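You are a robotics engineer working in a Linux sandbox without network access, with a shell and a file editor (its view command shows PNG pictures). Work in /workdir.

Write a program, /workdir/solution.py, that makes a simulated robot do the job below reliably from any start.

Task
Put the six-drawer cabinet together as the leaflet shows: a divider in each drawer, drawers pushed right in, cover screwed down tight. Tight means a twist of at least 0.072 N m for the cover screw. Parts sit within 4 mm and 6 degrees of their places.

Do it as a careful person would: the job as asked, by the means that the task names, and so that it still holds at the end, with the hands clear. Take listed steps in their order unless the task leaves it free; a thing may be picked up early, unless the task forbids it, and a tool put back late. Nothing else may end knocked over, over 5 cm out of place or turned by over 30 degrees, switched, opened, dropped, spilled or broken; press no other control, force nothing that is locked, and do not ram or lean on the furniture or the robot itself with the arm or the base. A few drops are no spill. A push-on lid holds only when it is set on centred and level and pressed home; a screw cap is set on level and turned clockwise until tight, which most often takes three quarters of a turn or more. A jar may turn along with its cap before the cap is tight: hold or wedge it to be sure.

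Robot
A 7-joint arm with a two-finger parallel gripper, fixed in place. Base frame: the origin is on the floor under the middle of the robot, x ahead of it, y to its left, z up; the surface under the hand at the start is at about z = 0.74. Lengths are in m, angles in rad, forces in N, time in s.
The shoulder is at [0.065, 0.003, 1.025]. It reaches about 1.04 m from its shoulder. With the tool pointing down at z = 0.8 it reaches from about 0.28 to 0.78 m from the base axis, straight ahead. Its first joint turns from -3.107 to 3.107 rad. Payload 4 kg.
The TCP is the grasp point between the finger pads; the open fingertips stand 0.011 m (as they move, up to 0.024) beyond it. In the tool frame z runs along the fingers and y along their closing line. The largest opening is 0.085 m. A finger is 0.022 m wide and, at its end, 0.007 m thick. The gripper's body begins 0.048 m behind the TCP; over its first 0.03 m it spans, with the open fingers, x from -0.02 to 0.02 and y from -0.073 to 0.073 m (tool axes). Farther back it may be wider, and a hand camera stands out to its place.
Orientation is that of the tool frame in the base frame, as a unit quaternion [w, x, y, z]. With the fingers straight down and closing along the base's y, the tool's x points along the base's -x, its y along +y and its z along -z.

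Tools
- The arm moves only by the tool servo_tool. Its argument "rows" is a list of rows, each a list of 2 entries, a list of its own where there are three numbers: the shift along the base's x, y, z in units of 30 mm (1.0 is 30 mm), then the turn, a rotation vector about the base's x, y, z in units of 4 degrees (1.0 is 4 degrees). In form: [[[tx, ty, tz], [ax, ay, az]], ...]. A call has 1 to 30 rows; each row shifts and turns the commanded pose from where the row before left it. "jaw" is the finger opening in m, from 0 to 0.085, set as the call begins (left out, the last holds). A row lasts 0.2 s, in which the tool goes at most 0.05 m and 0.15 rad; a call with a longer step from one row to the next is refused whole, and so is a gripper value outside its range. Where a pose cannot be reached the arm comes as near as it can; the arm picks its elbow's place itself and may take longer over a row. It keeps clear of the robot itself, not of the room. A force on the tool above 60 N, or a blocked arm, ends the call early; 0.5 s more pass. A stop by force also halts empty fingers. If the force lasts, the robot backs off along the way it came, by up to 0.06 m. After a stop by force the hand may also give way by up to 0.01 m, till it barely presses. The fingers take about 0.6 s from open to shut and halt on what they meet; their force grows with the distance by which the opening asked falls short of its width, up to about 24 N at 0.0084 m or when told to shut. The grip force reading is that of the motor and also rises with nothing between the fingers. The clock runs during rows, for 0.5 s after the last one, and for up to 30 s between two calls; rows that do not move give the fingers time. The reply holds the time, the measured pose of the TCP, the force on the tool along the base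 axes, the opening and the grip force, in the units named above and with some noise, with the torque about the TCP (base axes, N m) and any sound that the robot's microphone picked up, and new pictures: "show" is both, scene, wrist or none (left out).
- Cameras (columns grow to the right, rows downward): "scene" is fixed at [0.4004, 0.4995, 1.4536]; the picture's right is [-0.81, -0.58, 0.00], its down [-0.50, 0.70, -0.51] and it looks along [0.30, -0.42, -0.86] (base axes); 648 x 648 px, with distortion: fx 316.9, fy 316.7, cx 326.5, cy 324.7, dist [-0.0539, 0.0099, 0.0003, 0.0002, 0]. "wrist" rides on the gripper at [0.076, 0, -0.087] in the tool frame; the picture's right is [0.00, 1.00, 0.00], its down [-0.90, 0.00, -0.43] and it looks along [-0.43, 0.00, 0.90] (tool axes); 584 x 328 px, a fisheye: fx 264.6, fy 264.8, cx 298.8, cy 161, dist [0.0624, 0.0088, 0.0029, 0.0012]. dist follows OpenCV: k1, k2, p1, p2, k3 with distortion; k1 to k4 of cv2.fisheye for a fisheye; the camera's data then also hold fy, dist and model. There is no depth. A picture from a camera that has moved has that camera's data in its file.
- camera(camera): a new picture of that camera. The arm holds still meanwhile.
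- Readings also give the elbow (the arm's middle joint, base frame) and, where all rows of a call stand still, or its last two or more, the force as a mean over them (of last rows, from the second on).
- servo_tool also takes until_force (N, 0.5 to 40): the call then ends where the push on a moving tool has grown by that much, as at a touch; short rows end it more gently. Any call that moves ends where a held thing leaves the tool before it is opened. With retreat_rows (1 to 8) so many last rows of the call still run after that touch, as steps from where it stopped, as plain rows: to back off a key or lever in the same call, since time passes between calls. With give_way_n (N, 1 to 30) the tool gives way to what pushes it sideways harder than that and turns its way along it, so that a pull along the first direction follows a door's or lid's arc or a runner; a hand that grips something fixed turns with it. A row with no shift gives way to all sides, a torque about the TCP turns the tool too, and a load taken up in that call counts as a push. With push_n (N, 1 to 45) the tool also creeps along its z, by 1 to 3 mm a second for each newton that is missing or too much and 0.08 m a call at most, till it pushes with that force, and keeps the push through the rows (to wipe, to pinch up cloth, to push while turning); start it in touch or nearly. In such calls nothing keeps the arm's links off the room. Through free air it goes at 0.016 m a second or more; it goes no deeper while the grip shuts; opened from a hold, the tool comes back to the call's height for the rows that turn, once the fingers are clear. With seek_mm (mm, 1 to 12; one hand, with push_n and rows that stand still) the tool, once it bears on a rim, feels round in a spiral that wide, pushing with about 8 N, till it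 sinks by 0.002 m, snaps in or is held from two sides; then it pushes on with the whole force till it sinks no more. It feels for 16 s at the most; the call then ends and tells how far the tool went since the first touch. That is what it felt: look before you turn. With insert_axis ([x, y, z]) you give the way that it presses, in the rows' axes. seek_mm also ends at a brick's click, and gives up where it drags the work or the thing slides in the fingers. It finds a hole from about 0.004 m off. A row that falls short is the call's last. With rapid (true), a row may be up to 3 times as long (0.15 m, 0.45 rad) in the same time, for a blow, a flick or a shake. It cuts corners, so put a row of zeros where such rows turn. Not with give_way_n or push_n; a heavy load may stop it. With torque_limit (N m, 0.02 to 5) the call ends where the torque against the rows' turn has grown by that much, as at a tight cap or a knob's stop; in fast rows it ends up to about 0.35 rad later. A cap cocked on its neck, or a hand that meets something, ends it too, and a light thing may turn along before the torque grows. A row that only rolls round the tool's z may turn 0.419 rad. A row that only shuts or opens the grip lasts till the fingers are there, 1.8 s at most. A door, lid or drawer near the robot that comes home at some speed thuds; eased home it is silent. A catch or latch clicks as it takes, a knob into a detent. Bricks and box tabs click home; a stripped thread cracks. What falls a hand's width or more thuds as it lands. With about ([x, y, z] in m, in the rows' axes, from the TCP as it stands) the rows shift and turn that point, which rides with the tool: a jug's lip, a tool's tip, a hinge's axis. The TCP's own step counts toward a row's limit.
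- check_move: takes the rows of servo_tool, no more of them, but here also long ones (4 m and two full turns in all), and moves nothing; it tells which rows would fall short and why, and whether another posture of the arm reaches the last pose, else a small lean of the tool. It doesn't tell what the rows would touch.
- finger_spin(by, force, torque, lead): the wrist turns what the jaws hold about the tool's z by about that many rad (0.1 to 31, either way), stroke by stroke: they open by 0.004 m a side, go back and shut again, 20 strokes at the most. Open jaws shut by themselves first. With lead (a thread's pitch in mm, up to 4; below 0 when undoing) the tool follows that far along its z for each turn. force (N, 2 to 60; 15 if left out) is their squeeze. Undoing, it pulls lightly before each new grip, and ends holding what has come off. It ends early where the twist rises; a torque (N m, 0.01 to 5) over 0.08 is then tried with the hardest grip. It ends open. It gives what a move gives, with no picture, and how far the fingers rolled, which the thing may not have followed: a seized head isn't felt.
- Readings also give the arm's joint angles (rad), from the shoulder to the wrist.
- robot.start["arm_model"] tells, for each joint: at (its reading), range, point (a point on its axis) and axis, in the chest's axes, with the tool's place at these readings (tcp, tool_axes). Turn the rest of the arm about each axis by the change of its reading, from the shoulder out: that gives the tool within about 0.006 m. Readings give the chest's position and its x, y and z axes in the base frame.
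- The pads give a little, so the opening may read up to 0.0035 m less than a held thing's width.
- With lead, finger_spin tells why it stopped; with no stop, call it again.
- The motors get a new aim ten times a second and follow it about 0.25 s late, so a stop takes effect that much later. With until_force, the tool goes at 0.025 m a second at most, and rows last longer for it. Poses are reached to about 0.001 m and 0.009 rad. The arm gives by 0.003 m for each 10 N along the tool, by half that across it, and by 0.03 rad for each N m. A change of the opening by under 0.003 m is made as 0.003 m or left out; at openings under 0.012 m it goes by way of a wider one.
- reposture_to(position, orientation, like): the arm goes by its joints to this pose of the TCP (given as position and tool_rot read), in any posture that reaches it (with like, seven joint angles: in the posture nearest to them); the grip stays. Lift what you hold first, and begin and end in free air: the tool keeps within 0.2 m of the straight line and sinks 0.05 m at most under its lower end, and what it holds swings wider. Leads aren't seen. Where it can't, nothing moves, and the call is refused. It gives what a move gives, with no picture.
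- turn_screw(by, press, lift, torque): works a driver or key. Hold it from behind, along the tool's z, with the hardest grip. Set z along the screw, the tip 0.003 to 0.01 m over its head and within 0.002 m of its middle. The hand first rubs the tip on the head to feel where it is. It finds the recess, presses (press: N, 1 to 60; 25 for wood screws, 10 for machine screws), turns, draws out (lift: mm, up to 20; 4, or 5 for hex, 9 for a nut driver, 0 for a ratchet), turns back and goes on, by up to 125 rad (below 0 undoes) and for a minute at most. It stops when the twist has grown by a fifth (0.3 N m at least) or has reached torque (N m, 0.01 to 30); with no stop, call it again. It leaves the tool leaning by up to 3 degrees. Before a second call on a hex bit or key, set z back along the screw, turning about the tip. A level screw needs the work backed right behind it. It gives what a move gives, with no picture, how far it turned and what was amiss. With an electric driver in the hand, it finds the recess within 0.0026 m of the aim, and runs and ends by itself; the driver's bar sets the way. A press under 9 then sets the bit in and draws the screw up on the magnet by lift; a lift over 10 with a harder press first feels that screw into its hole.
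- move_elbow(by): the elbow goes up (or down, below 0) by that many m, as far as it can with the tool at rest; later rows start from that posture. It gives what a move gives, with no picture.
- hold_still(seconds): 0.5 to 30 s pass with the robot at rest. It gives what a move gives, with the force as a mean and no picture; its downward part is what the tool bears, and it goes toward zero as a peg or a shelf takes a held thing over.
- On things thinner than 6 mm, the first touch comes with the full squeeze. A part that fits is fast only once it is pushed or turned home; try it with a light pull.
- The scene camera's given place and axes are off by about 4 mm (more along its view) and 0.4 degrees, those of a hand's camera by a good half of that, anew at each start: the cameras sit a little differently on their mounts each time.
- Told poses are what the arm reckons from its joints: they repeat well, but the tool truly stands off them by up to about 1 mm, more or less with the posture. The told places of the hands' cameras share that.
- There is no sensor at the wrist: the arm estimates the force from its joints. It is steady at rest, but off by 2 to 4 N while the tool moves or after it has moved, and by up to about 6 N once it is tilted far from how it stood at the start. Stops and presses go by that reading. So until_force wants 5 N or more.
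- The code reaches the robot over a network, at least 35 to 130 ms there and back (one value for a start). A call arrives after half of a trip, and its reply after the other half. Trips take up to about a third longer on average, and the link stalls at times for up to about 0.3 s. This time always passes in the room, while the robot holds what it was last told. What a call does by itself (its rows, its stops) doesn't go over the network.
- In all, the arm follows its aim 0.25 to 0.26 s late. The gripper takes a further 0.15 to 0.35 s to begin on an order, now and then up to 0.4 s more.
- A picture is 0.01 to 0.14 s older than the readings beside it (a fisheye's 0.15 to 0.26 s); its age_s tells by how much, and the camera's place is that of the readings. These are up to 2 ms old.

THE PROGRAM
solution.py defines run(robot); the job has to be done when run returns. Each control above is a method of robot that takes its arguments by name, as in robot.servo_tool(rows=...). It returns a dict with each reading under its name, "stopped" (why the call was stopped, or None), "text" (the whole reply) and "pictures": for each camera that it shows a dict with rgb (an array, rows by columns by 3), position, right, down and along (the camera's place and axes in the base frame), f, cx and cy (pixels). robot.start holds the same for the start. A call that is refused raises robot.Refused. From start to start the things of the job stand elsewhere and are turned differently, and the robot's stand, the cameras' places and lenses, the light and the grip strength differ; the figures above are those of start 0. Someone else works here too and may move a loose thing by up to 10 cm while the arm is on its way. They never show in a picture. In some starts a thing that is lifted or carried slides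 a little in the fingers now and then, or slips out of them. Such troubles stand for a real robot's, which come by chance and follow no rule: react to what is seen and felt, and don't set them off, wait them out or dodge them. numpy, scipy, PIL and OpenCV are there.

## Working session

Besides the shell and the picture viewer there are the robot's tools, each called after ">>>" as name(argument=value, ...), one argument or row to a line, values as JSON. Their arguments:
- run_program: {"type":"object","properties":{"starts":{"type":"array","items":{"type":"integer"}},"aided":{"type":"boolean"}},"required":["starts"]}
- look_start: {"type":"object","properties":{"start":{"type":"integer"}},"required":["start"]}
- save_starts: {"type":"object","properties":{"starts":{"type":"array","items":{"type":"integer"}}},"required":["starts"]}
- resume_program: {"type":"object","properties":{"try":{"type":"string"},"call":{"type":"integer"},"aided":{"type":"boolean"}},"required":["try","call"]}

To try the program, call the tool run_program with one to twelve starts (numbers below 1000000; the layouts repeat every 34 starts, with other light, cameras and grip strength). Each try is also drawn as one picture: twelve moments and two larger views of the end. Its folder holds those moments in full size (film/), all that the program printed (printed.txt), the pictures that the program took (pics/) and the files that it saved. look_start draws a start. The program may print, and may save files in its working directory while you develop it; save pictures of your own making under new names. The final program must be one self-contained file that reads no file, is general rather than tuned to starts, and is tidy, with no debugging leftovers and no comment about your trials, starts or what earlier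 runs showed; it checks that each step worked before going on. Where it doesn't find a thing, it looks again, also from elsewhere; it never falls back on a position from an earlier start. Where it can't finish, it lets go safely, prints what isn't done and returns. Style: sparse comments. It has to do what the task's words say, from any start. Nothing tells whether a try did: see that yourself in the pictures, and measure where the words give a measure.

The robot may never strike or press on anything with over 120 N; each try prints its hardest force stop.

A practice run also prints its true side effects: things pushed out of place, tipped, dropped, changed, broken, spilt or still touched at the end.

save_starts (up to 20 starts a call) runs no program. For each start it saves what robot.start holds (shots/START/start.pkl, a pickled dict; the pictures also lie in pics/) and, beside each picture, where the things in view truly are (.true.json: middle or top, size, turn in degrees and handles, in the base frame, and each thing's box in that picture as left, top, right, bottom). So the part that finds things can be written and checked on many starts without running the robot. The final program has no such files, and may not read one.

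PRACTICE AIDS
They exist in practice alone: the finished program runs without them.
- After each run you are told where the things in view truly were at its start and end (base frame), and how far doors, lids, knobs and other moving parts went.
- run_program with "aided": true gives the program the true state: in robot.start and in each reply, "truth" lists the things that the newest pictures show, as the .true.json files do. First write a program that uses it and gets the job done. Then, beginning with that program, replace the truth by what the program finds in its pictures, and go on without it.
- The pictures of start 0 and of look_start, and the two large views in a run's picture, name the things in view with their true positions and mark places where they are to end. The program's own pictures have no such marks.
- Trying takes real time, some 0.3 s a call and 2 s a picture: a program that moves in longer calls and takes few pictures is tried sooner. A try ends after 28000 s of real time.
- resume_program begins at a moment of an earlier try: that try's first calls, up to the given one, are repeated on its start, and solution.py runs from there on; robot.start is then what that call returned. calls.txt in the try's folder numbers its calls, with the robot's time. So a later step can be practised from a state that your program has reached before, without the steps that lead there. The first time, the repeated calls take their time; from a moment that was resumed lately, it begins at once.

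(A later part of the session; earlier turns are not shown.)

```bash
cd /workdir; cat src/d_sight.py src/e_map.py
```

```text
# ---------------------------------------------------------------- pictures

# log(red / green) and log(blue / green), less the table's
TINTS = {'table': [(0, 0)], 'grey': [(-0.06, 0.15)], 'teal': [(-0.3, 0.28)], 'wood': [(0.2, -0.1)],
         'blue': [(-0.4, 0.75), (-0.7, 1.0)], 'yellow': [(0.2, -0.8), (0.22, -1.5)], 'other': [(-0.6, -0.3), (0.7, -0.3)]}
COLOURS = list(TINTS)


class View:
    """A picture of the wrist camera, with the tool's pose and the opening at that moment."""

    def __init__(self, reply, mount):
        self.lens = picture = reply['pictures']['wrist']
        self.width = reply['width']
        self.image = picture['rgb'].astype(np.float32)
        axes = Rotation.from_matrix(np.stack([picture['right'], picture['down'], picture['along']], 1)).as_matrix()
        self.tool = pose(reply['position'], axes @ MOUNT[:3, :3].T)
        self.camera = self.tool @ mount
        grain = np.abs(self.image - cv2.GaussianBlur(self.image, (0, 0), 2))
        self.faint = 0.8 + 1.1 * np.median(grain)
        self.labels = None

    def project(self, points):
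        p, lens = apply(inv(self.camera), points), self.lens
        r = np.hypot(p[..., 0], p[..., 1]) + 1e-12
        angle = np.arctan2(r, p[..., 2])
        scale = angle * np.polyval(list(lens['dist'][3::-1]) + [1], angle ** 2) / r
        return np.stack([p[..., 0] * scale * lens['f'] + lens['cx'], p[..., 1] * scale * lens['fy'] + lens['cy']], -1)

    def shows(self, points, others=(), border=4):
        """Which points lie in the picture, not hidden by the hand or the other parts."""
        pixels, eye = self.project(points), self.camera[:3, 3]
        seen = ((pixels > border) & (pixels < np.array(self.image.shape[1::-1]) - 1 - border)).all(1)
        for boxes, T in [(finger_boxes(self.width), self.tool)] + [(part.shape.boxes, part.pose) for part in others]:
            seen[seen] = ~hides(boxes, apply(inv(T), eye), apply(inv(T), points[seen]))
        return seen

    def tones(self, blur=1.2):
        """Per pixel: the two colour ratios and the brightness, as logarithms."""
        r, g, b = np.log(cv2.GaussianBlur(self.image, (0, 0), blur) + 3).transpose(2, 0, 1)
        return np.stack([r - g, b - g, g], -1)

    def colours(self, points, table):
        """The index in COLOURS of what the picture shows at these points."""
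        if self.labels is None:
            tones = self.tones() - table
            away = [np.min([np.linalg.norm(tones[..., :2] - tint, axis=-1) for tint in TINTS[name]], 0) for name in COLOURS]
            self.labels = np.argmin(away, 0)
            self.labels[(self.labels < 2) & (tones[..., 2] < -1.2)] = COLOURS.index('other')
        return self.labels[self.cells(self.project(points))]

    def cells(self, pixels):
        """Rows and columns of the nearest pixels."""
        pixels = np.clip(np.rint(pixels).astype(int), 0, np.array(self.image.shape[1::-1]) - 1)
        return pixels[..., 1], pixels[..., 0]

    def likeness(self, colour, table):
        """Per pixel, from -1 to 1, how much more it is like this colour than like any other, glare allowed for."""
        tones, white = self.tones(0.8) - table, np.array(TINTS['grey'][0])
        own = np.min([np.linalg.norm(tones[..., :2] - tint - glare * (white - tint), axis=-1) + 0.06 * glare
                      for tint in TINTS[colour] for glare in (0, 0.2, 0.4, 0.6)], 0)
        rest = np.min([np.linalg.norm(tones[..., :2] - tint, axis=-1) for name in COLOURS if name != colour for tint in TINTS[name]], 0)
        return np.where((colour == 'grey') & (tones[..., 2] < -1), -1, np.clip((rest - own) / 0.08, -1, 1))

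    def edges(self, parts):
        """For each of 12 directions, how far each pixel is from an edge that runs so and is none of the parts'."""
        smooth = cv2.GaussianBlur(self.image, (0, 0), 0.9)
        dx, dy = (cv2.Sobel(smooth, -1, *order, scale=1 / 8) for order in ((1, 0), (0, 1)))
        xx, yy, xy = ((a * b).sum(2) for a, b in ((dx, dx), (dy, dy), (dx, dy)))
        across, slope = 0.5 * np.arctan2(2 * xy, xx - yy), np.sqrt(xx + yy)
        grid, step = np.mgrid[:slope.shape[0], :slope.shape[1]], np.array([np.sin(across), np.cos(across)])
        ridge = slope > np.maximum(1.6 * self.faint, np.maximum(*(ndimage.map_coordinates(slope, grid + k * step, order=1) for k in (-1, 1))))
        known = np.zeros((12,) + slope.shape, np.uint8)
        for part in parts:
            edges = Edges(self, part.shape, part.pose, [other for other in parts if other is not part], 0, 9999)
            bins = np.rint(np.arctan2(*edges.normals.T[::-1]) * 12 / np.pi).astype(int) % 12
            known[(bins, *self.cells(edges.pixels))] = 1
        maps = []
        for i in range(12):
            along = ridge & (np.abs(wrap(2 * across - i * np.pi / 6)) < 0.55)
            old = cv2.dilate(known[i], np.ones((5, 5))) > 0
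            maps.append(np.minimum(*(cv2.distanceTransform(np.uint8(~mask), cv2.DIST_L2, 3) + extra
                                     for mask, extra in ((along & ~old, 0), (along, 1.5)))))
        return np.array(maps)

    def ground(self, size):
        """The picture without what is smaller than so many pixels, and how much each pixel stands out from that."""
        plain = copy.copy(self)
        plain.image, plain.labels = np.float32(cv2.medianBlur(np.uint8(self.image), size)), None
        return plain, np.abs(self.tones(0.8) - plain.tones(0.8)) @ np.float32([1, 2, 0.5])


def table_tone(views):
    tones = np.concatenate([view.tones(2)[10:200:3, 100:-100:3].reshape(-1, 3) for view in views])
    counts, *bins = np.histogram2d(tones[:, 0], tones[:, 1], 100, [[-1, 1], [-1, 1]])
    counts = ndimage.gaussian_filter(counts, 1)
    # The table is the most yellowish of the colours that fill much of the pictures.
    peaks = np.argwhere((counts == ndimage.maximum_filter(counts, 5)) & (counts > 0.3 * counts.max()))
    i, j = peaks[peaks[:, 1].argmin()]
    return np.median(tones[np.linalg.norm(tones[:, :2] - [bins[0][i] + 0.01, bins[1][j] + 0.01], axis=1) < 0.05], 0)


# ---------------------------------------------------------------- fitting a shape's edges to pictures

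class Edges:
    """The edges that a picture shows across a shape's outline, up to reach pixels from it."""

    def __init__(self, view, shape, T, others, reach, most=900):
        self.view = view
        local, tangents = shape.outline(apply(inv(T), view.camera[:3, 3]))
        points, tangents = apply(T, local), tangents @ T[:3, :3].T
        pixels = view.project(points)
        along = (view.project(points + 1e-3 * tangents) - pixels) / 1e-3
        length = np.linalg.norm(along, axis=1)
        keep = np.flatnonzero((isinstance(shape, Lines) | view.shows(points, others)) & (length > 2))
        keep = keep[::len(keep) // most + 1]
        self.local, self.pixels, self.normals = local[keep], pixels[keep], unit(along[keep])[:, ::-1] * [-1, 1]
        self.worth = np.minimum(2 * np.linalg.norm(np.cross(unit(points - view.camera[:3, 3]), unit(tangents)), axis=1), 1)[keep]
        along = unit(along[keep]) * np.clip(length[keep, None] / 10, 0.25, 1)
        steps = np.arange(-np.ceil(2 * reach) - 5, np.ceil(2 * reach) + 6) / 2
        self.offsets = steps[4:-4]
        self.peaks = self.strength = np.zeros((0, len(self.offsets)))
        if len(keep):
            xy = (self.pixels[:, None] + steps[:, None] * self.normals[:, None]).astype(np.float32)
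            profile = np.mean([cv2.remap(view.image, xy + np.float32(k * along[:, None]), None, cv2.INTER_CUBIC,
                                         borderMode=cv2.BORDER_REPLICATE) for k in (-2.4, -1.2, 0, 1.2, 2.4)], 0)
            slope = np.linalg.norm(2 * ndimage.gaussian_filter1d(profile, 1.3, axis=1, order=1), axis=2)[:, 3:-3]
            before, at, after = slope[:, :-2], slope[:, 1:-1], slope[:, 2:]
            self.peaks = self.offsets + 0.25 * (before - after) / np.minimum(before - 2 * at + after, -1e-6)
            self.strength = np.clip((at / view.faint - 1) / 2.5, 0, 1) * ((at > before) & (at >= after))

    def match(self, spread):
        """Takes the likeliest edge for each point; gives how many points' worth of the outline are borne out."""
        merit = self.strength * np.exp(-0.5 * (np.clip(self.peaks / spread, -9, 9)) ** 2)
        best = np.arange(len(merit)), merit.argmax(1)
        self.weights = self.strength[best]
        self.found = self.pixels + self.normals * np.where(self.weights > 0, self.peaks[best], 0)[:, None]
        return merit[best] @ self.worth

    def misfit(self, T, pivot):
        """Pixels from the outline to the matched edges, and how the outline answers to a nudge about the pivot."""
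        points = apply(T, self.local)
        pixels = self.view.project(points)
        pull = np.stack([((self.view.project(points + 1e-5 * axis) - pixels) * self.normals).sum(1) / 1e-5
                         for axis in pivot[:3, :3].T], 1)
        return ((self.found - pixels) * self.normals).sum(1), np.c_[pull, np.cross(apply(inv(pivot), points), pull)]

    def trust(self, miss, spread):
        return self.weights * self.worth / (1 + (miss / spread) ** 2) ** 2 / 0.7 ** 2


def slack(x=0.0, y=0.0, z=0.0, rx=0.0, ry=0.0, rz=0.0):
    """How far a pose may be off, in mm and degrees."""
    return np.array([x * MM, y * MM, z * MM, rx * DEG, ry * DEG, rz * DEG]) + 1e-7


def search(shape, T, views, doubt, pivot, others):
    """The nudge within the doubt that puts most of the outline on edges, tried over the three widest ways."""
    sets = [Edges(view, shape, T, others, 1, 900 // len(views)) for view in views]
    for edges in sets:
        edges.match(1)
    motion = np.concatenate([edges.misfit(T, pivot)[1] for edges in sets]) * doubt
    if len(motion) < 3:
        return np.zeros(6)
    travel = np.sqrt(np.mean(motion ** 2, 0))
    ways = np.argsort(-travel)[:3]
    counts = np.clip(np.ceil(travel[ways] / 0.6), 1, 14).astype(int)
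    blur = max(0.6, 0.8 * (travel[ways] / counts).max())
    reach = min(np.percentile(np.abs(motion[:, ways]).sum(1), 90) + 2, 45)
    sets = [Edges(view, shape, T, others, reach, 900 // len(views)) for view in views]
    strength = np.concatenate([edges.strength * edges.worth[:, None] for edges in sets])
    merit = ndimage.grey_dilation(np.log(strength + 1e-3), mode='nearest',
                                  structure=-0.5 * (np.arange(-12, 13)[None] / 2 / blur) ** 2)
    merit = np.exp(merit).astype(np.float32)
    merit[:, [0, -1]] = 0
    grid = np.array(list(itertools.product(*[np.linspace(-1, 1, 2 * n + 1) for n in counts])), np.float32)
    columns = np.float32(2 * motion[:, ways]) @ grid.T + np.float32(merit.shape[1] / 2)
    score = np.take_along_axis(merit, np.clip(columns, 0, merit.shape[1] - 1).astype(np.int32), 1).mean(0)
    step = np.zeros(6)
    step[ways] = grid[np.argmax(score * (1 - 0.03 * (grid ** 2).sum(1)))]
    return step * doubt


def fit(shape, T, views, doubt, pivot=None, others=()):
    """The pose near T that suits the pictures, the share of the outline that they bear out, and its point count."""
    pivot = T if pivot is None else pivot
    step = search(shape, T, views, doubt, pivot, others)
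    for spread in (1.5, 1.0, 0.7):
        sets = [Edges(view, shape, nudge(T, step, pivot), others, 2 * spread) for view in views]
        merit, count = sum(edges.match(spread) for edges in sets), sum(edges.worth.sum() for edges in sets)
        for _ in range(3):
            normal, pull = np.diag(4 / doubt ** 2), -4 * step / doubt ** 2
            for edges in sets:
                miss, motion = edges.misfit(nudge(T, step, pivot), pivot)
                weighed = motion.T * edges.trust(miss, spread)
                normal, pull = normal + weighed @ motion, pull + weighed @ miss
            step = step + np.linalg.solve(normal, pull)
    return nudge(T, step, pivot), merit / max(count, 8), count


def fit_held(shape, T, view, pivot, others):
    """As fit, for a part between the pads: it can slide and swivel along them, and hardly move across them."""
    best = fit(shape, T, [view], slack(1.5, 0.7, 1.2, 0.7, 1.2, 0.7), pivot, others)
    for swivel in (0, -5, 5, -10, 10, -16, 16):
        slid = fit(shape, nudge(T, slack(z=2, ry=swivel), pivot), [view], slack(6, 0.7, 6, 0.7, 3.5, 0.7), pivot, others)
        margin = 0.04 + 0.002 * abs(swivel)
        if slid[1] - margin > best[1]:
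            best = slid[0], slid[1] - margin, slid[2]
    return best


def plate_end(part, T, view, table):
    """How far along its length a plate seen edge-on stands from T, by the lower corner nearer the camera."""
    side, offsets = np.sign(apply(inv(T), view.camera[:3, 3])[0]), np.arange(-60, 61) * 1e-4
    points = apply(T, [[(side * (part.shape.high[0] + x), y * part.shape.high[1], 0) for y in (-0.4, 0, 0.4)] for x in offsets])
    profile = cv2.remap(view.image, np.float32(view.project(points)), None, cv2.INTER_CUBIC).mean(1)
    tones = np.log(np.maximum(ndimage.gaussian_filter1d(profile, 3, axis=0), 0) + 3)
    tints = tones[:, [0, 2]] - tones[:, [1]] - table[:2]
    change = np.linalg.norm(tints[20:] - tints[:-20], axis=1)
    edge = 10 + np.argmax(change >= max(0.6 * change.max(), 0.15))
    if change.max() < 0.15 or np.linalg.norm(tints[:edge - 9].mean(0) - TINTS[part.kind.colour][0]) > 0.3:
        return np.inf
    slope = np.linalg.norm(ndimage.gaussian_filter1d(profile, 3.5, axis=0, order=1), axis=1)
    return side * offsets[edge + np.argmax(slope[edge:edge + 13])]


def lying_screw(views, spot):
    """The pose of a screw that lies near a spot on a plain level, and how well its silhouette matches."""
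    xy = np.stack(np.mgrid[-56:57, -56:57], -1) * 0.5 * MM
    points = spot + np.dstack([xy, np.full(xy.shape[:2], 0.0033)])
    odd = np.mean([cv2.remap(np.minimum(view.ground(41)[1], 0.45), np.float32(view.project(points)), None, cv2.INTER_LINEAR)
                   for view in views], 0)
    options = []
    for yaw in np.arange(0, 360, 5) * DEG:
        along, across = np.abs((xy[28:-28, 28:-28] @ turn(z=yaw)[:2, :2] - [[[[0, 0]]], [[[0.0067, 0]]]]) / MM).transpose(3, 0, 1, 2)
        out = np.minimum(np.maximum(along[0] - 8.7, across[0] - 2.1), np.maximum(along[1] - 2.4, across[1] - 4.15))
        score = cv2.matchTemplate(odd, np.float32(np.clip(0.5 - out, 0, 1)), cv2.TM_CCOEFF_NORMED, mask=np.float32(out < 4))
        score = np.nan_to_num(score, posinf=0)
        cell = np.unravel_index(score.argmax(), score.shape)
        options.append((flat(*spot + np.r_[xy[28:, 28:][cell], 0], yaw) @ LYING, score[cell]))
    return max(options, key=lambda option: option[1])


def steely(T, views, table):
    """Whether one of the pictures shows bare metal along a screw's axis."""
    axis = apply(T, np.linspace(0.002, 0.016, 8)[:, None] * UP)
    return any(view.likeness('grey', table)[view.cells(view.project(axis))].mean() > 0.2 for view in views)


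def support(shape, T, views, others=()):
    """The share of the outline that the pictures bear out; a middling one if little of it is seen."""
< truncated lines 254-284 >
..., by_arm = (-edges.misfit(parts[j].pose, pivot)[1] for pivot in (views[i].camera, tools[i]))
            motion = np.c_[by_mount, by_part[:, 2], by_arm, by_part]
            columns = np.r_[0:7, 7 + 6 * i + np.arange(6), 7 + 6 * (len(views) + j) + np.arange(6)]
            weighed = motion.T * edges.trust(miss, spread)
            normal[np.ix_(columns, columns)] += weighed @ motion
            pull[columns] += weighed @ miss
        for edges, step in zip(pads, state[7:].reshape(-1, 6)[::2]):
            edges.match(1)
            miss, motion = edges.misfit(nudge(edges.view.tool, step, edges.view.tool), edges.view.camera)
            normal[:6, :6] += motion.T * edges.trust(miss, spread) @ motion
            pull[:6] -= motion.T * edges.trust(miss, spread) @ miss
        state += np.linalg.solve(normal, pull)
        steps, fixed = state[7:].reshape(-1, 6), nudge(mount, state[:6], mount)
        for view, tool, step in zip(views, tools, steps):
            view.camera = nudge(tool, step, tool) @ fixed
        for part, place, step in zip(parts, places, steps[len(views):]):
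            part.move_to(shift(z=state[6]) @ nudge(place, step, place))
    return fixed, height + state[6]


# ---------------------------------------------------------------- finding a part that lies anyhow

def evidence(views, points, colour, table, parts):
    """Per point, from -1 to 1, how far the pictures tell of something of this colour that is none of the parts."""
    votes = np.array([np.float32(view.likeness(colour, table))[view.cells(view.project(points))] for view in views])
    some = np.flatnonzero((votes > 0.3).sum(0) > len(views) // 8)
    votes, voters = votes[:, some], np.full(len(some), 0.25 * len(views))
    for view, vote in zip(views, votes):
        eye, seen = view.camera[:3, 3], view.shows(points[some], parts)
        vote *= seen
        new = view.shows(eye + 3 * (points[some[vote > 0]] - eye), [part for part in parts if part.kind.colour == colour])
        vote[vote > 0] *= np.where(new, 1, 0.25)
        voters += 0.75 * seen
    total = np.full(len(points), -1.0)
    total[some] = np.maximum((np.minimum(votes, 1.5 * votes).sum(0) - 0.5) / voters, -1)
    return total


class Search:
    """Anneals many poses of a shape toward those that fill a field of evidence and put their edges on the pictures'."""

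    def __init__(self, shape, field, origin, cell, views, parts):
        self.shape, self.field, self.origin, self.cell = shape, field, origin, cell
        self.views = [(view, view.edges(parts)) for view in views]
        self.middle = (shape.points.min(0) + shape.points.max(0)) / 2 * UP
        self.radius = np.linalg.norm(shape.high - shape.centre)
        chosen = np.linspace(0, len(shape.points) - 1, 60).astype(int)
        self.edge, self.tangents = shape.points[chosen] - self.middle, unit(shape.tangents[chosen])
        pull = np.minimum(0.7 * cell, shape.high - shape.centre)
        inner = np.r_[shape.points[chosen], (shape.points[chosen[::2]] + shape.points[chosen[::-2]]) / 2]
        self.inner = np.clip(inner, shape.low + pull, shape.high - pull) - self.middle

    def score(self, R, at, blur):
        """blur is how far a pose may be off."""
        turned = R.as_matrix().transpose(0, 2, 1)
        cells = (self.inner @ turned + at[:, None] - self.origin) / self.cell
        score = ndimage.map_coordinates(self.field, cells.transpose(2, 0, 1), order=1, cval=-1).mean(1)
        points, tangents = self.edge @ turned + at[:, None], self.tangents @ turned
        for view, distances in self.views if blur < 0.15 * self.radius else ():
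            pixels = view.project(points)
            along = view.project(points + 1e-4 * tangents) - pixels
            bins = np.rint(np.arctan2(along[..., 0], -along[..., 1]) * 12 / np.pi).astype(int) % 12
            near = 1 / (1 + (distances[(bins, *view.cells(pixels))] / (1 + blur * 600)) ** 2)
            score += 1.5 * near.mean(1) / len(self.views)
        return score

    def poses(self):
        """The distinct poses that come out, the best first."""
        rng = np.random.default_rng(0)
        marked = ndimage.gaussian_filter(np.maximum(self.field, 0), self.radius / self.cell / 4).ravel() ** 3 + 1e-15
        cells = np.unravel_index(rng.choice(len(marked), 30000, p=marked / marked.sum()), self.field.shape)
        at, R = self.origin + self.cell * np.c_[cells], Rotation.from_quat(rng.normal(size=(30000, 4)))
        scores = self.score(R, at, self.radius)
        for stage, spread in enumerate(np.geomspace(0.3, 0.006, 24)):
            keep = np.argsort(-scores)[:max(16, int(500 * 0.8 ** stage))]
            noise = rng.normal(size=(len(keep), 30, 6)) * spread * (np.arange(30) > 0)[:, None]
            at = (at[keep, None] + 0.5 * self.radius * noise[..., :3]).reshape(-1, 3)
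            R = Rotation.from_rotvec(noise[..., 3:].reshape(-1, 3)) * R[np.repeat(keep, 30)]
            scores = self.score(R, at, spread * self.radius)
            best = scores.reshape(-1, 30).argmax(1) + 30 * np.arange(len(keep))
            R, at, scores = R[best], at[best], scores[best]
        found = []
        for i in np.argsort(-scores):
            T = pose(at[i], R[i].as_matrix()) @ pose(-self.middle)
            if all(self.shape.apart(T, other) > 0.004 for other in found):
                found.append(T)
        return found

    def filled(self, T):
        return self.score(Rotation.from_matrix(T[None, :3, :3]), apply(T, [self.middle]), self.radius)[0]


def locate(part, views, far_views, spot, height, table, parts):
    """The pose of a part that lies anyhow near a spot, and how well the pictures bear it out."""
    shape = part.shape
    radius = np.linalg.norm(shape.high - shape.centre)
    cell, reach = min(0.004, radius / 14), 1.2 * radius + 0.025
    origin = np.r_[spot[:2] - reach, max(height - cell / 2, spot[2] - reach)]
    grid = np.stack(np.mgrid[tuple(slice(a, b, cell) for a, b in zip(origin, spot + reach))], -1)
    points = grid.reshape(-1, 3)
    field = evidence(views + far_views, points, part.kind.colour, table, parts)
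    for other in parts:
        field[field > -1] -= inside(other.shape.boxes, apply(inv(other.pose), points[field > -1]), -cell / 2)
    search = Search(shape, (field - (points[:, 2] < height)).reshape(grid.shape[:3]), origin, cell, views, parts)
    middle, options = pose(search.middle), []
    for guess in search.poses()[:3]:
        guesses = [guess @ middle @ turn(*np.pi * axis) @ inv(middle) for axis in np.r_[np.zeros((1, 3)), np.eye(3)]]
        for T in [max(guesses, key=lambda T: T[2, 2])] if part.kind.holder else guesses:
            for doubt in (slack(2, 2, 2, 0.5, 0.5, 0.5), slack(1, 1, 1, 2, 2, 2)):
                T, share, count = fit(shape, T, views, doubt, T @ middle, parts)
            sunk = max(0, height - 0.003 - apply(T, shape.boxes.transpose(0, 2, 1))[..., 2].min())
            merit = share * count / (count + 15) + min(0, search.filled(T) - 0.1) - 30 * sunk + 0.02 * T[2, 2]
            options.append((merit, (merit - 0.33) * count, T))
    # A pose with few edges in sight suits a bare outline well; the one that accounts for more edges is the true one.
    return max(options, key=lambda option: option[1])[2], max(option[0] for option in options)


# ---------------------------------------------------------------- the table seen from above

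CELL = 0.004
GRID = np.stack(np.meshgrid(np.arange(0, 1.15, CELL), np.arange(-0.75, 0.85, CELL), indexing='ij'), -1)


def cells_at(z):
    return np.c_[GRID.reshape(-1, 2), np.full(GRID[..., 0].size, z)]


def cells_under(points):
    cells = np.clip(np.rint((points[:, :2] - GRID[0, 0]) / CELL).astype(int), 0, np.array(GRID.shape[:2]) - 1)
    return cells[:, 0], cells[:, 1]


def footprint(shape, T, margin=0.0):
    """The cells under a shape, and within the margin of it."""
    corners = apply(T, shape.corners + margin * np.sign(shape.corners - shape.centre))
    hull = cv2.convexHull(np.int32(16 * (corners[:, :2] - GRID[0, 0]) / CELL)[:, ::-1].copy())
    return cv2.fillConvexPoly(np.zeros(GRID.shape[:2], np.uint8), hull, 1, shift=4) > 0


class Plan:
    """The colours that a set of pictures shows on levels above the table."""

    def __init__(self, views, height, table):
        self.views, self.height, self.table, self.levels = views, height, table, {}

    def level(self, z):
        if z not in self.levels:
            points = cells_at(self.height + z)
            labels = [np.where(view.shows(points), view.colours(points, self.table), -1) for view in self.views]
            self.levels[z] = np.array(labels, np.int8).reshape(-1, *GRID.shape[:2])
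        return self.levels[z]

    def share(self, colours, heights):
        """Per cell, the share of the pictures that show one of the colours; zero where none looks."""
        labels = np.concatenate([self.level(z) for z in heights])
        return np.isin(labels, [COLOURS.index(c) for c in colours]).sum(0) / np.maximum((labels >= 0).sum(0), 1)

    def top(self):
        """The cells of the table top with what stands on it: the oblong that shows most table, drawn out to the back."""
        worth = (1.5 * self.share(['table'], [0]) - 0.5) * (self.level(0) >= 0).any(0)
        grid, options = np.stack(np.mgrid[0:1.2:0.012, -0.9:0.9:0.012], -1), []
        for yaw in np.arange(-60, 61, 1.5) * DEG:
            R = turn(z=yaw)[:2, :2]
            sums = ndimage.map_coordinates(worth, ((grid @ R.T - GRID[0, 0]) / CELL).T, order=1).T.cumsum(0).cumsum(1)
            near, far = np.triu_indices(len(sums), 20)
            bands = sums[far] - sums[near]
            gains = bands - np.minimum.accumulate(bands, axis=1)
            band, left = np.unravel_index(gains.argmax(), gains.shape)
            options.append((gains.max(), R, grid[near[band], bands[band, :left + 1].argmin()], grid[far[band], left]))
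        _, R, low, high = max(options, key=lambda option: option[0])
        return ((GRID @ R > low) & (GRID @ R < high + [0.15, 0.012])).all(2)

    def bare_round(self, shape, T):
        """The share of the cells round a standing shape where the table shows."""
        return np.mean(self.share(['table'], [0])[footprint(shape, T, 0.014) & ~footprint(shape, T, 0.004)] > 0.2)

    def clutter(self, parts):
        """Points over covered table that no picture sees past, to the table or to one of the parts."""
        bare = np.any([self.share(['table'], [0]) > 0.3] + [footprint(part.shape, part.pose, 0.004) for part in parts], 0)
        space = np.stack([cells_at(self.height + z).reshape(*bare.shape, 3)[::2, ::2] for z in np.arange(0.012, 0.25, 0.012)])
        solid, sights = np.tile((self.top & ~bare)[::2, ::2], (len(space), 1, 1)), np.zeros(space.shape[:3], int)
        for view in self.views:
            points = space[solid]
            shown = view.shows(points)
            past = shown & (view.colours(points, self.table) == 0)
            for part in parts:
                box, eye = np.c_[part.shape.low - 0.005, part.shape.high + 0.005], view.camera[:3, 3]
                ray = np.flatnonzero(shown & ~past)
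                past[ray] = hides(box[None], apply(inv(part.pose), eye), apply(inv(part.pose), 9 * points[ray] - 8 * eye))
            sights[solid] += shown
            solid[solid.copy()] = ~past
        lumps = ndimage.label(solid & (sights > 1))[0]
        return cKDTree(space[(lumps > 0) & np.isin(lumps, lumps[0])])

    def oblongs(self, colours, heights, size, count):
        """The poses (up to a half turn) of the patches most like an oblong of this size and colour."""
        fill = np.float32(np.clip((self.share(colours, heights) - 0.35) / 0.5, 0, 1))
        xy = np.stack(np.meshgrid(*[np.arange(-40, 41) * CELL] * 2, indexing='ij'), -1)
        yaws, scores = np.arange(0, 180, 4) * DEG, []
        for yaw in yaws:
            out = (np.abs(xy @ turn(z=yaw)[:2, :2]) - np.array(size) / 2).max(2)
            inner, outer = np.clip(0.5 - out / CELL, 0, 1), np.clip(3.5 - out / CELL, 0, 1)
            scores.append(cv2.filter2D(fill, -1, np.float32(inner / inner.sum() - 0.8 * (outer - inner) / (outer - inner).sum())))
        best, which, found = np.max(scores, 0) * self.top, np.argmax(scores, 0), []
        while len(found) < count and best.max() > 0.25:
            cell = np.unravel_index(best.argmax(), best.shape)
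            found.append(flat(*GRID[cell], self.height, yaws[which[cell]]))
            local = (GRID - GRID[cell]) @ found[-1][:2, :2]
            best[(np.abs(local) < np.array(size) / 2 + 0.4 * min(size)).all(2)] = 0
        return found

    def strays(self, part, parts, fixtures, area):
        """Spots in the area where the part's colour shows beside the known parts, the likeliest first."""
        cells = np.argwhere((self.top & area)[::2, ::2])
        heights = self.height + np.arange(0.002, 0.14, 0.006)
        points = np.concatenate([np.c_[GRID[2 * cells[:, 0], 2 * cells[:, 1]], np.full(len(cells), z)] for z in heights])
        marks = np.maximum(evidence(self.views, points, part.kind.colour, self.table, parts) - 0.15, 0)
        marks[marks > 0] *= np.where(fixtures.query(points[marks > 0], distance_upper_bound=0.02)[0] < 1, 0.02, 1)
        field = np.zeros(GRID[::2, ::2].shape[:2] + heights.shape)
        field[cells[:, 0], cells[:, 1]] = marks.reshape(len(heights), -1).T
        field = ndimage.gaussian_filter(field, np.linalg.norm(part.shape.high - part.shape.centre) / 0.022, mode='constant')
        peaks = np.argwhere((field == ndimage.maximum_filter(field, 5)) & (field > 0.002))
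        spots = np.c_[GRID[2 * peaks[:, 0], 2 * peaks[:, 1]], heights[peaks[:, 2]]]
        return spots[np.argsort(-field[tuple(peaks.T)] / (0.02 + np.sum((spots - part.centre)[:, :2] ** 2, 1)))]

    def specks(self, colour, z, left_out):
        """Small spots on a plain ground of this colour and level, each after its clarity."""
        points, total, count = cells_at(self.height + z + 0.003), 0, 0
        for view in self.views:
            ground, odd = view.ground(17)
            odd = cv2.GaussianBlur(np.minimum(odd, 0.7), (0, 0), 1.5)
            plain = (view.shows(points) & (ground.colours(points, self.table) == COLOURS.index(colour))).reshape(left_out.shape)
            pixels = np.float32(view.project(points)).reshape(GRID.shape)
            total, count = total + plain / (cv2.remap(odd, pixels, None, cv2.INTER_LINEAR) + 0.02) ** 2, count + plain
        odd = np.where(left_out, 0.08, np.where(count > 1, np.sqrt(count / (total + 1e-6)), 0.7))
        ring = np.abs(np.hypot(*np.mgrid[-5:6, -5:6]) - 4.7) < 0.6
        clarity = (odd / ndimage.percentile_filter(odd, 75, footprint=ring)) * (count > 1) * self.top * ~left_out
        cells = np.argwhere((clarity == ndimage.maximum_filter(clarity, 5)) & (clarity > 1.8))
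        return [(clarity[i, j], np.r_[GRID[i, j], self.height + z]) for i, j in cells]
```

```bash
cd /workdir; cat src/c_parts.py; cat src/b_arm.py
```

```text
# ---------------------------------------------------------------- the parts (mm, origin at the middle of the foot)

BAYS = (-0.057, 0.0, 0.057)
DRAWER_HOME = -0.0003
SLOTS = [(i - 2.5) * 34 for i in range(6)]
LANDS = [-102.6] + [y + side for y in SLOTS for side in (-2.2, 2.2)] + [102.6]

FRAME = Shape([[-100, 100, -57.8, 57.8, 4, 15.6]]
              + mirrored([[87.9, 100, -57.8, 57.8, 15.6, 88], [84.25, 87.9, -54.5, 48.5, 15.6, 49.8],
                          [27.2, 29.9, -53.75, 48.3, 15.6, 49.8]])
              + mirrored([[84.25, 87.9, 54.5, 57.8, 15.6, 88]], 'xy'),
              rings=[(x, 0, 88, 2.67) for x in (-94, 94)], hidden=mirrored([[92, 96, 38, 42, 88, 92]], 'xy'))
COVER = Shape([[-100, 100, -58, 58, 2, 7]], rings=[(x, y, 7, 2.65) for x in (-94, 94) for y in (-40, 0, 40)],
              hidden=[[-52, 52, -6, 6, 7, 44], [-80, 80, -45, 45, 0, 2]])
SHELF = Shape([[-87, 87, -51, 51, 0, 3.5]] + mirrored([[27.2, 29.9, -51, 51, 3.5, 36.8], [84.4, 87, -51, 51, 3.5, 36.8]]))
PANEL = Shape([[-87, 87, -1.8, 1.8, 0, 71]], step=5)
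STAND = Shape([[-70, 70, -19.8, 19.8, 0, 5]] + mirrored([[-70, 70, 2.2, 19.8, 5, 20]], 'y'))
DRAWER = Shape([[-26, 26, -50, 50, 0, 3.3], [-11, 11, -63, -50, 4, 13.5]] + mirrored([[23.4, 26, -50, 50, 3.3, 32]])
               + mirrored([[-23.4, 23.4, 47.4, 50, 3.3, 32]], 'y'), hidden=mirrored([[20.5, 23.4, 2, 4.5, 3.3, 30]], 'xy'))
DIVIDER = Shape([[-22.5, 22.5, -1.5, 1.5, 0, 27]], step=3)
RACK = Shape([[-29.8, 29.8, -102.6, 102.6, 0, 5], [-29.8, 29.8, 102.6, 145, 0, 12.9]]
             + [[-29.8, 29.8, a, b, 5, 13.6] for a, b in zip(LANDS[::2], LANDS[1::2])])
SCREW = Turned([(2.1, 0, 13.5), (4.15, 13.5, 17.5)])
HEAD = Turned([(4.15, 0, 0)])
PADS = Lines([[(-10.9, 42.6, -22), (-10.9, 42.6, 5)], [(-6, 42.6, 11), (6, 42.6, 11)], [(11, 45.5, 7.3), (11, 48, 7.3)],
              [(11, 44.1, -22), (11, 44.1, 5)], [(11, 49.2, -22), (11, 49.2, 5)], [(11, 45.5, -26.4), (11, 48, -26.4)]])


def fingertip(width):
    """How far the fingertips stand beyond the TCP."""
    return 0.0242 - 0.05715 * (1 - np.sqrt(1 - (width / 0.1143 - 0.087) ** 2))


def finger_boxes(width):
    half, tip = width * 500, fingertip(width) / MM
    boxes = mirrored([[-11.5, 11.5, half - 0.5, half + 8, tip - 38, tip + 0.5],
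                      [-14, 14, half + 2, half + 17, tip - 48, tip - 22],
                      [-20, 20, 0.6 * half, half + 30, -48, tip - 42]], 'y') + [[-22, 22, -73, 73, -80, -48]]
    return np.array(boxes).reshape(-1, 3, 2) * MM


@functools.cache
def hand(width):
    """Boxes round the fingers, the gripper's body, the camera and the wrist, and points all over them."""
    rear = np.array([[-42, 42, -48, 48, -170, -85], [42, 102, -40, 40, -130, -78], [-42, 42, -42, 42, -350, -190]])
    boxes = np.concatenate([finger_boxes(width), rear.reshape(-1, 3, 2) * MM])
    spots = [[np.linspace(a, b, 2 + int((b - a) / (0.007 - 0.12 * min(0, box[2, 1])))) for a, b in box] for box in boxes]
    return boxes, np.concatenate([list(itertools.product(*axes)) for axes in spots])


def contacts(shape, T, width, margins):
    """For each margin, how many points of a shape and of the hand, at pose T in its frame, are that near the other."""
    boxes, points = hand(width)
    points = apply(T, points)
    points = points[inside(np.c_[shape.low, shape.high][None], points, 0.015)]
    edges = apply(inv(T), shape.skin) if len(points) else points
    return np.array([inside(shape.boxes, points, margin).sum() + inside(boxes, edges, margin).sum() for margin in margins])


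class Grip:
    """A pinch: the fingertips' pose in a part's frame, the thickness there, and what speaks against it."""

    def __init__(self, tip, width, cost, sort=None):
        self.width, self.opening, self.cost, self.sort = width, min(width + 0.015, 0.085), cost, sort
        self.pose = tip @ shift(z=-fingertip(width))

    def suits(self, place, floor):
        """Whether the hand comes from above and clears the floor when the part has this pose."""
        T = place @ self.pose
        return T[2, 2] < -0.4 and (hand(self.width)[1] @ T[2, :3]).min() + T[2, 3] > floor - 0.7 * MM


def grips(at, yaws, thick, leans=(0,)):
    """Pinches from above with the fingertips at a point (mm), leaning about the closing line."""
    return [Grip(flat(*np.array(at) * MM, yaw * DEG) @ turn(y=lean * DEG) @ DOWN, thick * MM, abs(lean) / 25)
            for yaw in yaws for lean in leans]


@functools.cache
def pinches(kind):
    """Grips from all round across each of a kind's bars: deep, shallow, or with the tips flush with a far face."""
    found = []
    for bar, (axis, box, *skew) in enumerate(kind.bars):
        box, frame = np.reshape(box, (3, 2)) * MM, turn(z=sum(skew) * DEG) @ kind.bar_frame
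        across, *plane = np.roll(np.eye(3), -'xyz'.index(axis), 0)
        half, plane = np.ptp(box, axis=1) / 2, np.array(plane)
        face = np.array(list(itertools.product(np.arange(-29, 30, 2) / 30, repeat=2))) @ (plane * half)
        for angle in range(0, 360, 15):
            z = np.array([np.cos(angle * DEG), np.sin(angle * DEG)]) @ plane
            x = np.cross(across, z)
            for side in np.linspace(-1, 1, 11) * max((face @ x).max(), 0.018):
                strip = face[np.abs(face @ x - side) < 0.0105] @ z
                if not len(strip):
                    continue
                flush = [(abs(n) @ half - 0.0003 - side * (n @ x) - 0.011 * abs(n @ x)) / (n @ z)
                         for n in np.r_[plane, -plane] if n @ z > 0.3]
                for depth in {round(min(d, strip.min() + 0.016), 4) for d in flush + [1, strip.min() + 0.007]}:
                    area = np.sum(strip < depth) * np.prod(plane @ half) / (15 * MM) ** 2
                    tip = pose(box.mean(1) + side * x + depth * z, np.c_[x, across, z])
                    lever = np.linalg.norm(plane @ (tip[:3, 3] - apply(frame, kind.shape.centre)))
                    for back in (0, 1) if area > 3 else ():
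                        cost = 1.2 / np.sqrt(area) + kind.heft * lever + abs(sum(skew)) / 150
                        found.append(Grip(inv(frame) @ tip @ turn(z=back * np.pi), 2 * half @ across, cost, (bar, angle, back)))
    return [grip for grip in found if kind.shape is SCREW
            or not any(contacts(kind.shape, grip.pose, width, [0]) for width in (grip.opening, grip.width + 0.0015))]


def resting(shape, *turns, sunk=0.0):
    """The shape after each of these turns (degrees about x and y), on the level z = 0 with its centre over the origin."""
    turns = [turn(x * DEG, y * DEG) for x, y in turns]
    return [shift(*-apply(R, shape.centre)[:2], -apply(R, shape.corners)[:, 2].min() - sunk) @ R for R in turns]


class Kind:
    """What a part looks like from above, how it is held to fit it, where else it can be pinched, and how it can rest.

    The stances come in ranks, the proper one first; those that are sunk stand in a slot of the holder.
    """

    def __init__(self, shape, colour, levels=(), holds=(), bars=(), stances=None, even=True, holder=None, heft=6):
        self.shape, self.colour, self.levels, self.grips, self.bars = shape, colour, levels, holds, bars
        self.even, self.holder, self.heft = even, holder, heft
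        self.foot = shape.boxes[0] if shape is DRAWER else np.c_[shape.low, shape.high]
        self.stances = stances or [[np.eye(4)]]
        self.bar_frame = LYING if shape is SCREW else np.eye(4)


def drawer_kind(colour):
    bars = [('x', [-26, 26, -50, 50, 0, 32]), ('z', [-26, 26, -50, 50, 0, 32]), ('x', [-11, 11, -63, -50, 4, 13.5])]
    bars += [('x', wall) for wall in mirrored([[23.4, 26, -50, 50, 0, 32]])]
    bars += [('y', wall) for wall in mirrored([[-26, 26, 47.4, 50, 0, 32]], 'y')]
    return Kind(DRAWER, colour, (0.003, 0.028), grips((0, -48.7, 18), (0, 180), 2.6), bars,
                [[np.eye(4)], resting(DRAWER, (0, 90), (0, -90), (-90, 0)), resting(DRAWER, (180, 0))], even=False)


SLIGHT = range(-20, 21, 10)
LYING = shift(-0.0087, 0, 0.0021) @ turn(y=81 * DEG)
KINDS = {
    'frame': Kind(FRAME, 'teal', (0.015, 0.045), bars=[('x', [-29.9, 29.9, -40, 40, 15.6, 49.8])], even=False, heft=40),
    'cover': Kind(COVER, 'teal', (0.005,), grips((0, 0, 26), (0, 180), 12, SLIGHT),
                  [('y', [-50, 50, -6, 6, 20, 44]), ('z', [-100, 100, -58, 58, 2, 7])], heft=15),
    'blue drawer': drawer_kind('blue'),
    'yellow drawer': drawer_kind('yellow'),
    'rack': Kind(RACK, 'wood', (0.003, 0.015), even=False),
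    'stand': Kind(STAND, 'wood', (0.003, 0.015)),
    'shelf': Kind(SHELF, 'grey', (0.003, 0.015), grips((0, 0, 15), (90, 270), 59.8, SLIGHT),
                  [('x', [a, b, -51, 51, 0, 36.8]) for a, b in ((-29.9, 29.9), (27.2, 29.9), (-29.9, -27.2), (84.4, 87), (-87, -84.4))],
                  [[np.eye(4)], resting(SHELF, (90, 0), (-90, 0)), resting(SHELF, (180, 0))], heft=12),
    # The panel is held off its middle, so that the camera looks down past one end.
    'back panel': Kind(PANEL, 'wood', (),
                       [grips((side * max(0, 22 + 2.1 * lean), 0, 48), [90 + side * 90], 3.6, [lean])[0]
                        for side in (-1, 1) for lean in SLIGHT],
                       [(axis, [-87, 87, -1.8, 1.8, 0, 71]) for axis in 'yz'],
                       [resting(PANEL, (0, 0), (180, 0), sunk=0.014), resting(PANEL, (0, 90), (0, -90), sunk=0.014),
                        resting(PANEL, (90, 0), (-90, 0))], holder='stand', heft=12),
    'divider': Kind(DIVIDER, 'grey', (), grips((0, 0, 13), (0, 180), 3), [(axis, [-22.5, 22.5, -1.5, 1.5, 0, 27]) for axis in 'xyz'],
                    [resting(DIVIDER, (0, 0), (180, 0), sunk=0.0055), resting(DIVIDER, (90, 0), (-90, 0))], holder='rack'),
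    # A lying screw is taken by its head between the pads' corners, which leaves its tip free.
    'screw': Kind(SCREW, 'grey', (), grips((0, 0, 12.5), range(0, 360, 30), 8.5) + grips((-6.7, 0, 10.6), [0], 8.5, [-18]),
                  [('y', [4, 9, -4.25, 4.25, 0, 6.5])] + [('y', [-4, 4, -8.5, 8.5, 0, 4.2], skew) for skew in (-35, 35, -60, 60)],
                  [[LYING]]),
}
SEATS = {'stand': [shift(z=0.005)], 'rack': [shift(0, y * MM, 0.005) for y in SLOTS]}
TOPS = {'stand': 0.02, 'rack': 0.0136, 'cover': 0.007}


class Part:
    def __init__(self, name, place=np.eye(4), base=None):
        self.name, self.kind, self.shape, self.pose = name, KINDS[name], KINDS[name].shape, place
        self.base, self.load = None, []
        self.fallen, self.misses, self.tries = False, 0, []
        self.rest_on(base)

    def move_to(self, place):
        for part in self.load:
            part.move_to(place @ inv(self.pose) @ part.pose)
        self.pose = place

    def rest_on(self, base):
        if self.base:
            self.base.load.remove(self)
        self.base = base
        if base:
            base.load.append(self)

    def root(self):
        return self.base.root() if self.base else self

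    def family(self):
        return [self] + [part for rider in self.load for part in rider.family()]

    def whole(self):
        shape = self.shape
        for part in self.family()[1:]:
            if part.shape is not SCREW:
                shape = shape.bearing(part.shape, inv(self.pose) @ part.pose)
        return shape

    @property
    def fitted(self):
        return self.base is not None and self.base.name not in SEATS

    @property
    def centre(self):
        return apply(self.pose, self.shape.centre)


# ---------------------------------------------------------------- the arm

class Kinematics:
    def __init__(self, start):
        model, chest = start['arm_model'], np.array(start['chest axes'], float).T
        self.range = np.array(model['range'])
        self.points = np.array(model['point']) @ chest.T + start['chest position']
        self.axes = unit(np.array(model['axis']) @ chest.T)
        self.tool = pose(chest @ model['tcp'] + start['chest position'], chest @ np.array(model['tool_axes']).T)
        self.shoulder = np.r_[self.points[0, :2], self.points[1, 2]]
        self.hand = np.linalg.norm(self.tool[:3, 3] - self.points[5])
        self.span = np.linalg.norm(self.points[[3, 5]] - [self.shoulder, self.points[3]], axis=1).sum()

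    def polar(self, p):
        d = p[:2] - self.shoulder[:2]
        return np.hypot(*d), np.arctan2(d[1], d[0])

    def spare(self, T):
        """How much farther the arm could stretch at this pose."""
        return self.span - np.linalg.norm(T[:3, 3] - self.hand * T[:3, 2] - self.shoulder)

    def joints(self, T):
        """Joint angles for a pose, with the elbow up."""
        wrist = T[:3, 3] - self.hand * T[:3, 2]
        radius, bearing = self.polar(wrist)
        upper = np.linalg.norm(self.points[3] - self.shoulder)
        fore = self.span - upper
        d = min(np.linalg.norm(wrist - self.shoulder), self.span - 1e-4)
        elbow = np.arccos(np.clip((d * d - upper ** 2 - fore ** 2) / (2 * upper * fore), -1, 1))
        lift = np.arctan2(radius, wrist[2] - self.shoulder[2]) - np.arctan2(fore * np.sin(elbow), upper + fore * np.cos(elbow))
        R = inv(turn(z=bearing) @ turn(y=lift + elbow)) @ T @ turn(z=np.pi)
        return np.array([bearing, lift, 0, elbow, -np.arctan2(R[1, 2], R[0, 2]),
                         np.arccos(np.clip(R[2, 2], -1, 1)), -np.arctan2(R[2, 1], -R[2, 0])])

    def winding(self, T):
        """How far the tool is turned about its own axis, counted on beyond a half turn."""
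        q = self.joints(T)
        back = np.pi * np.round(q[4] / np.pi) * (q[5] < 0.5)
        return q[0] + (q[4] - back) * np.cos(q[5]) + wrap(q[6] + back)

    def strain(self, T):
        """Grows from zero as a pose nears the arm's limits; over 1 it is hardly within reach."""
        q = self.joints(T)
        margin = np.minimum(q - self.range[:, 0], self.range[:, 1] - q)
        return max(0, 1 - (self.spare(T) - 0.008) / 0.03, 1 - margin[[1, 3, 5]].min() / 0.25, 1.1 - margin[6] / 0.6,
                   1.5 - q[5] / 0.35, (abs(q[4]) - 1.4) / 0.6)


def lean_and_yaw(T):
    """A tool's orientation as a yaw from DOWN and a lean that follows it."""
    axis = np.cross(-UP, T[:3, 2])
    lean = unit(axis) * np.arctan2(np.linalg.norm(axis), -T[2, 2])
    return lean, yaw_of(turn(*-lean) @ T @ DOWN)


def tool_pose(at, yaw, lean=(0, 0, 0)):
    return pose(at) @ turn(*lean) @ turn(z=yaw) @ DOWN


class Arm:
    def __init__(self, robot):
        self.robot, self.kin, self.path = robot, Kinematics(robot.start), []
        self.note(robot.start)

    def note(self, reply, aim=None, free=False):
        """Takes in a reply. Rows go on from the commanded pose, which the measured one scatters about."""
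        w, x, y, z = reply['tool_rot']
        self.tool = pose(reply['position'], Rotation.from_quat([x, y, z, w]).as_matrix())
        if aim is None or reply['stopped'] or gap(aim, self.tool)[0] > 6 * MM or gap(aim, self.tool)[1] > 3 * DEG:
            self.aim, self.readings = self.tool, 1
        elif not free:
            self.aim = aim
        else:
            self.readings = min(self.readings + 1, 6)
            self.aim = nudge(aim, np.r_[apply(inv(aim), self.tool[:3, 3]), rotvec(inv(aim) @ self.tool)] / self.readings, aim)
        self.joints, self.force = np.array(reply['joint angles']), np.array(reply['force'])
        self.width, self.stopped, self.reply = reply['width'], reply['stopped'], reply
        return reply

    def between(self, A, B, pace, spin):
        """Poses on the way from A to B; the wrist turns the way that its last joint allows."""
        (lean_a, yaw_a), (lean_b, yaw_b) = lean_and_yaw(A), lean_and_yaw(B)
        sweep = wrap(yaw_b - yaw_a)
        if abs(sweep) > 0.3:
            needed = self.kin.winding(B) - self.kin.winding(A)
            if gap(A, self.aim)[1] < DEG:
                needed -= 2 * np.pi * np.round((self.joints[6] - self.kin.joints(A)[6]) / (2 * np.pi))
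            sweep = needed + wrap(sweep - needed)
        count = int(max(np.linalg.norm(B[:3, 3] - A[:3, 3]) / pace,
                        np.hypot(sweep, np.linalg.norm(lean_b - lean_a)) / spin)) + 1
        return [tool_pose(A[:3, 3] + t * (B[:3, 3] - A[:3, 3]), yaw_a + t * sweep, lean_a + t * (lean_b - lean_a))
                for t in np.arange(1, count + 1) / count]

    def move(self, *goals, pace=0.04, spin=0.11, rest=0, show='none', **options):
        """Goes through the poses in straight lines; False if the arm was stopped on the way."""
        path = [self.aim]
        for goal in goals:
            path += self.between(path[-1], goal, pace, spin)
        self.path = path = path + path[-1:] * rest
        rows = [[((B[:3, 3] - A[:3, 3]) / 0.03).tolist(), (rotvec(B @ inv(A)) / (4 * DEG)).tolist()]
                for A, B in zip(path, path[1:])]
        for i in range(0, len(rows), 30):
            reply = self.robot.servo_tool(rows=rows[i:i + 30], show=show if i + 30 >= len(rows) else 'none', **options)
            end = path[min(i + 30, len(rows))]
            self.note(reply, end, bool(goals) and 'until_force' not in options)
            if not self.stopped and (gap(end, self.tool)[0] > 8 * MM or gap(end, self.tool)[1] > 4 * DEG):
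                self.stopped = 'it fell short'
            if self.stopped:
                return False
        return True

    def way_back(self):
        """The last few poses that the tool has passed, the latest first."""
        passed = np.argmin([np.dot(gap(T, self.tool), (1, 0.2)) for T in self.path])
        return self.path[max(0, passed - 4):passed][::-1]

    def settle(self, goal, points, tolerance):
        """The joints move in small jumps: eases the pose on till points that ride with the tool stand near their aims."""
        for _ in range(10):
            if np.linalg.norm((apply(goal, points) - apply(self.tool, points))[:, :2], axis=1).max() < tolerance:
                break
            step = np.r_[apply(inv(self.tool), goal[:3, 3]), rotvec(inv(self.tool) @ goal)]
            self.move(nudge(self.aim, 0.3 * step, self.aim))

    def reposture(self, T):
        x, y, z, w = Rotation.from_matrix(T[:3, :3]).as_quat().tolist()
        self.note(self.robot.reposture_to(position=T[:3, 3].tolist(), orientation=[w, x, y, z],
                                          like=self.kin.joints(T).tolist()))

    def open(self, width, show='none'):
        self.note(self.robot.servo_tool(rows=[[[0, 0, 0], [0, 0, 0]]], jaw=float(width), show=show), self.aim)

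    def within_reach(self, T):
        """The pose, drawn toward the shoulder as far as the arm needs."""
        while self.kin.polar(T[:3, 3])[0] > 0.2 and (self.kin.spare(T) < 0.012 or self.kin.joints(T)[5] > self.kin.range[5, 1] - 0.08):
            T = pose(0.004 * unit((self.kin.shoulder - T[:3, 3]) * [1, 1, 0])) @ T
        return T

    def route(self, goal, rise):
        """Poses that lead up, round the shoulder and over to the goal; rise tells how far a pose is too low."""
        def raised(T):
            return self.within_reach(shift(z=max(0, rise(T))) @ T)

        above = [raised(self.aim), raised(goal)]
        (radius_a, bearing_a), (radius_b, bearing_b) = (self.kin.polar(T[:3, 3]) for T in above)
        steps = self.between(*above, 0.03, 0.1)
        for i, T in enumerate(steps[:-1], 1):
            t = i / len(steps)
            radius = radius_a + t * (radius_b - radius_a)
            radius -= max(0, radius - 0.55) * min(1, abs(bearing_b - bearing_a) / 0.6) * np.sin(np.pi * t)
            bearing = bearing_a + t * (bearing_b - bearing_a)
            T[:2, 3] = self.kin.shoulder[:2] + radius * np.array([np.cos(bearing), np.sin(bearing)])
        return above[:1] + [raised(T) for T in steps] + [goal]
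```

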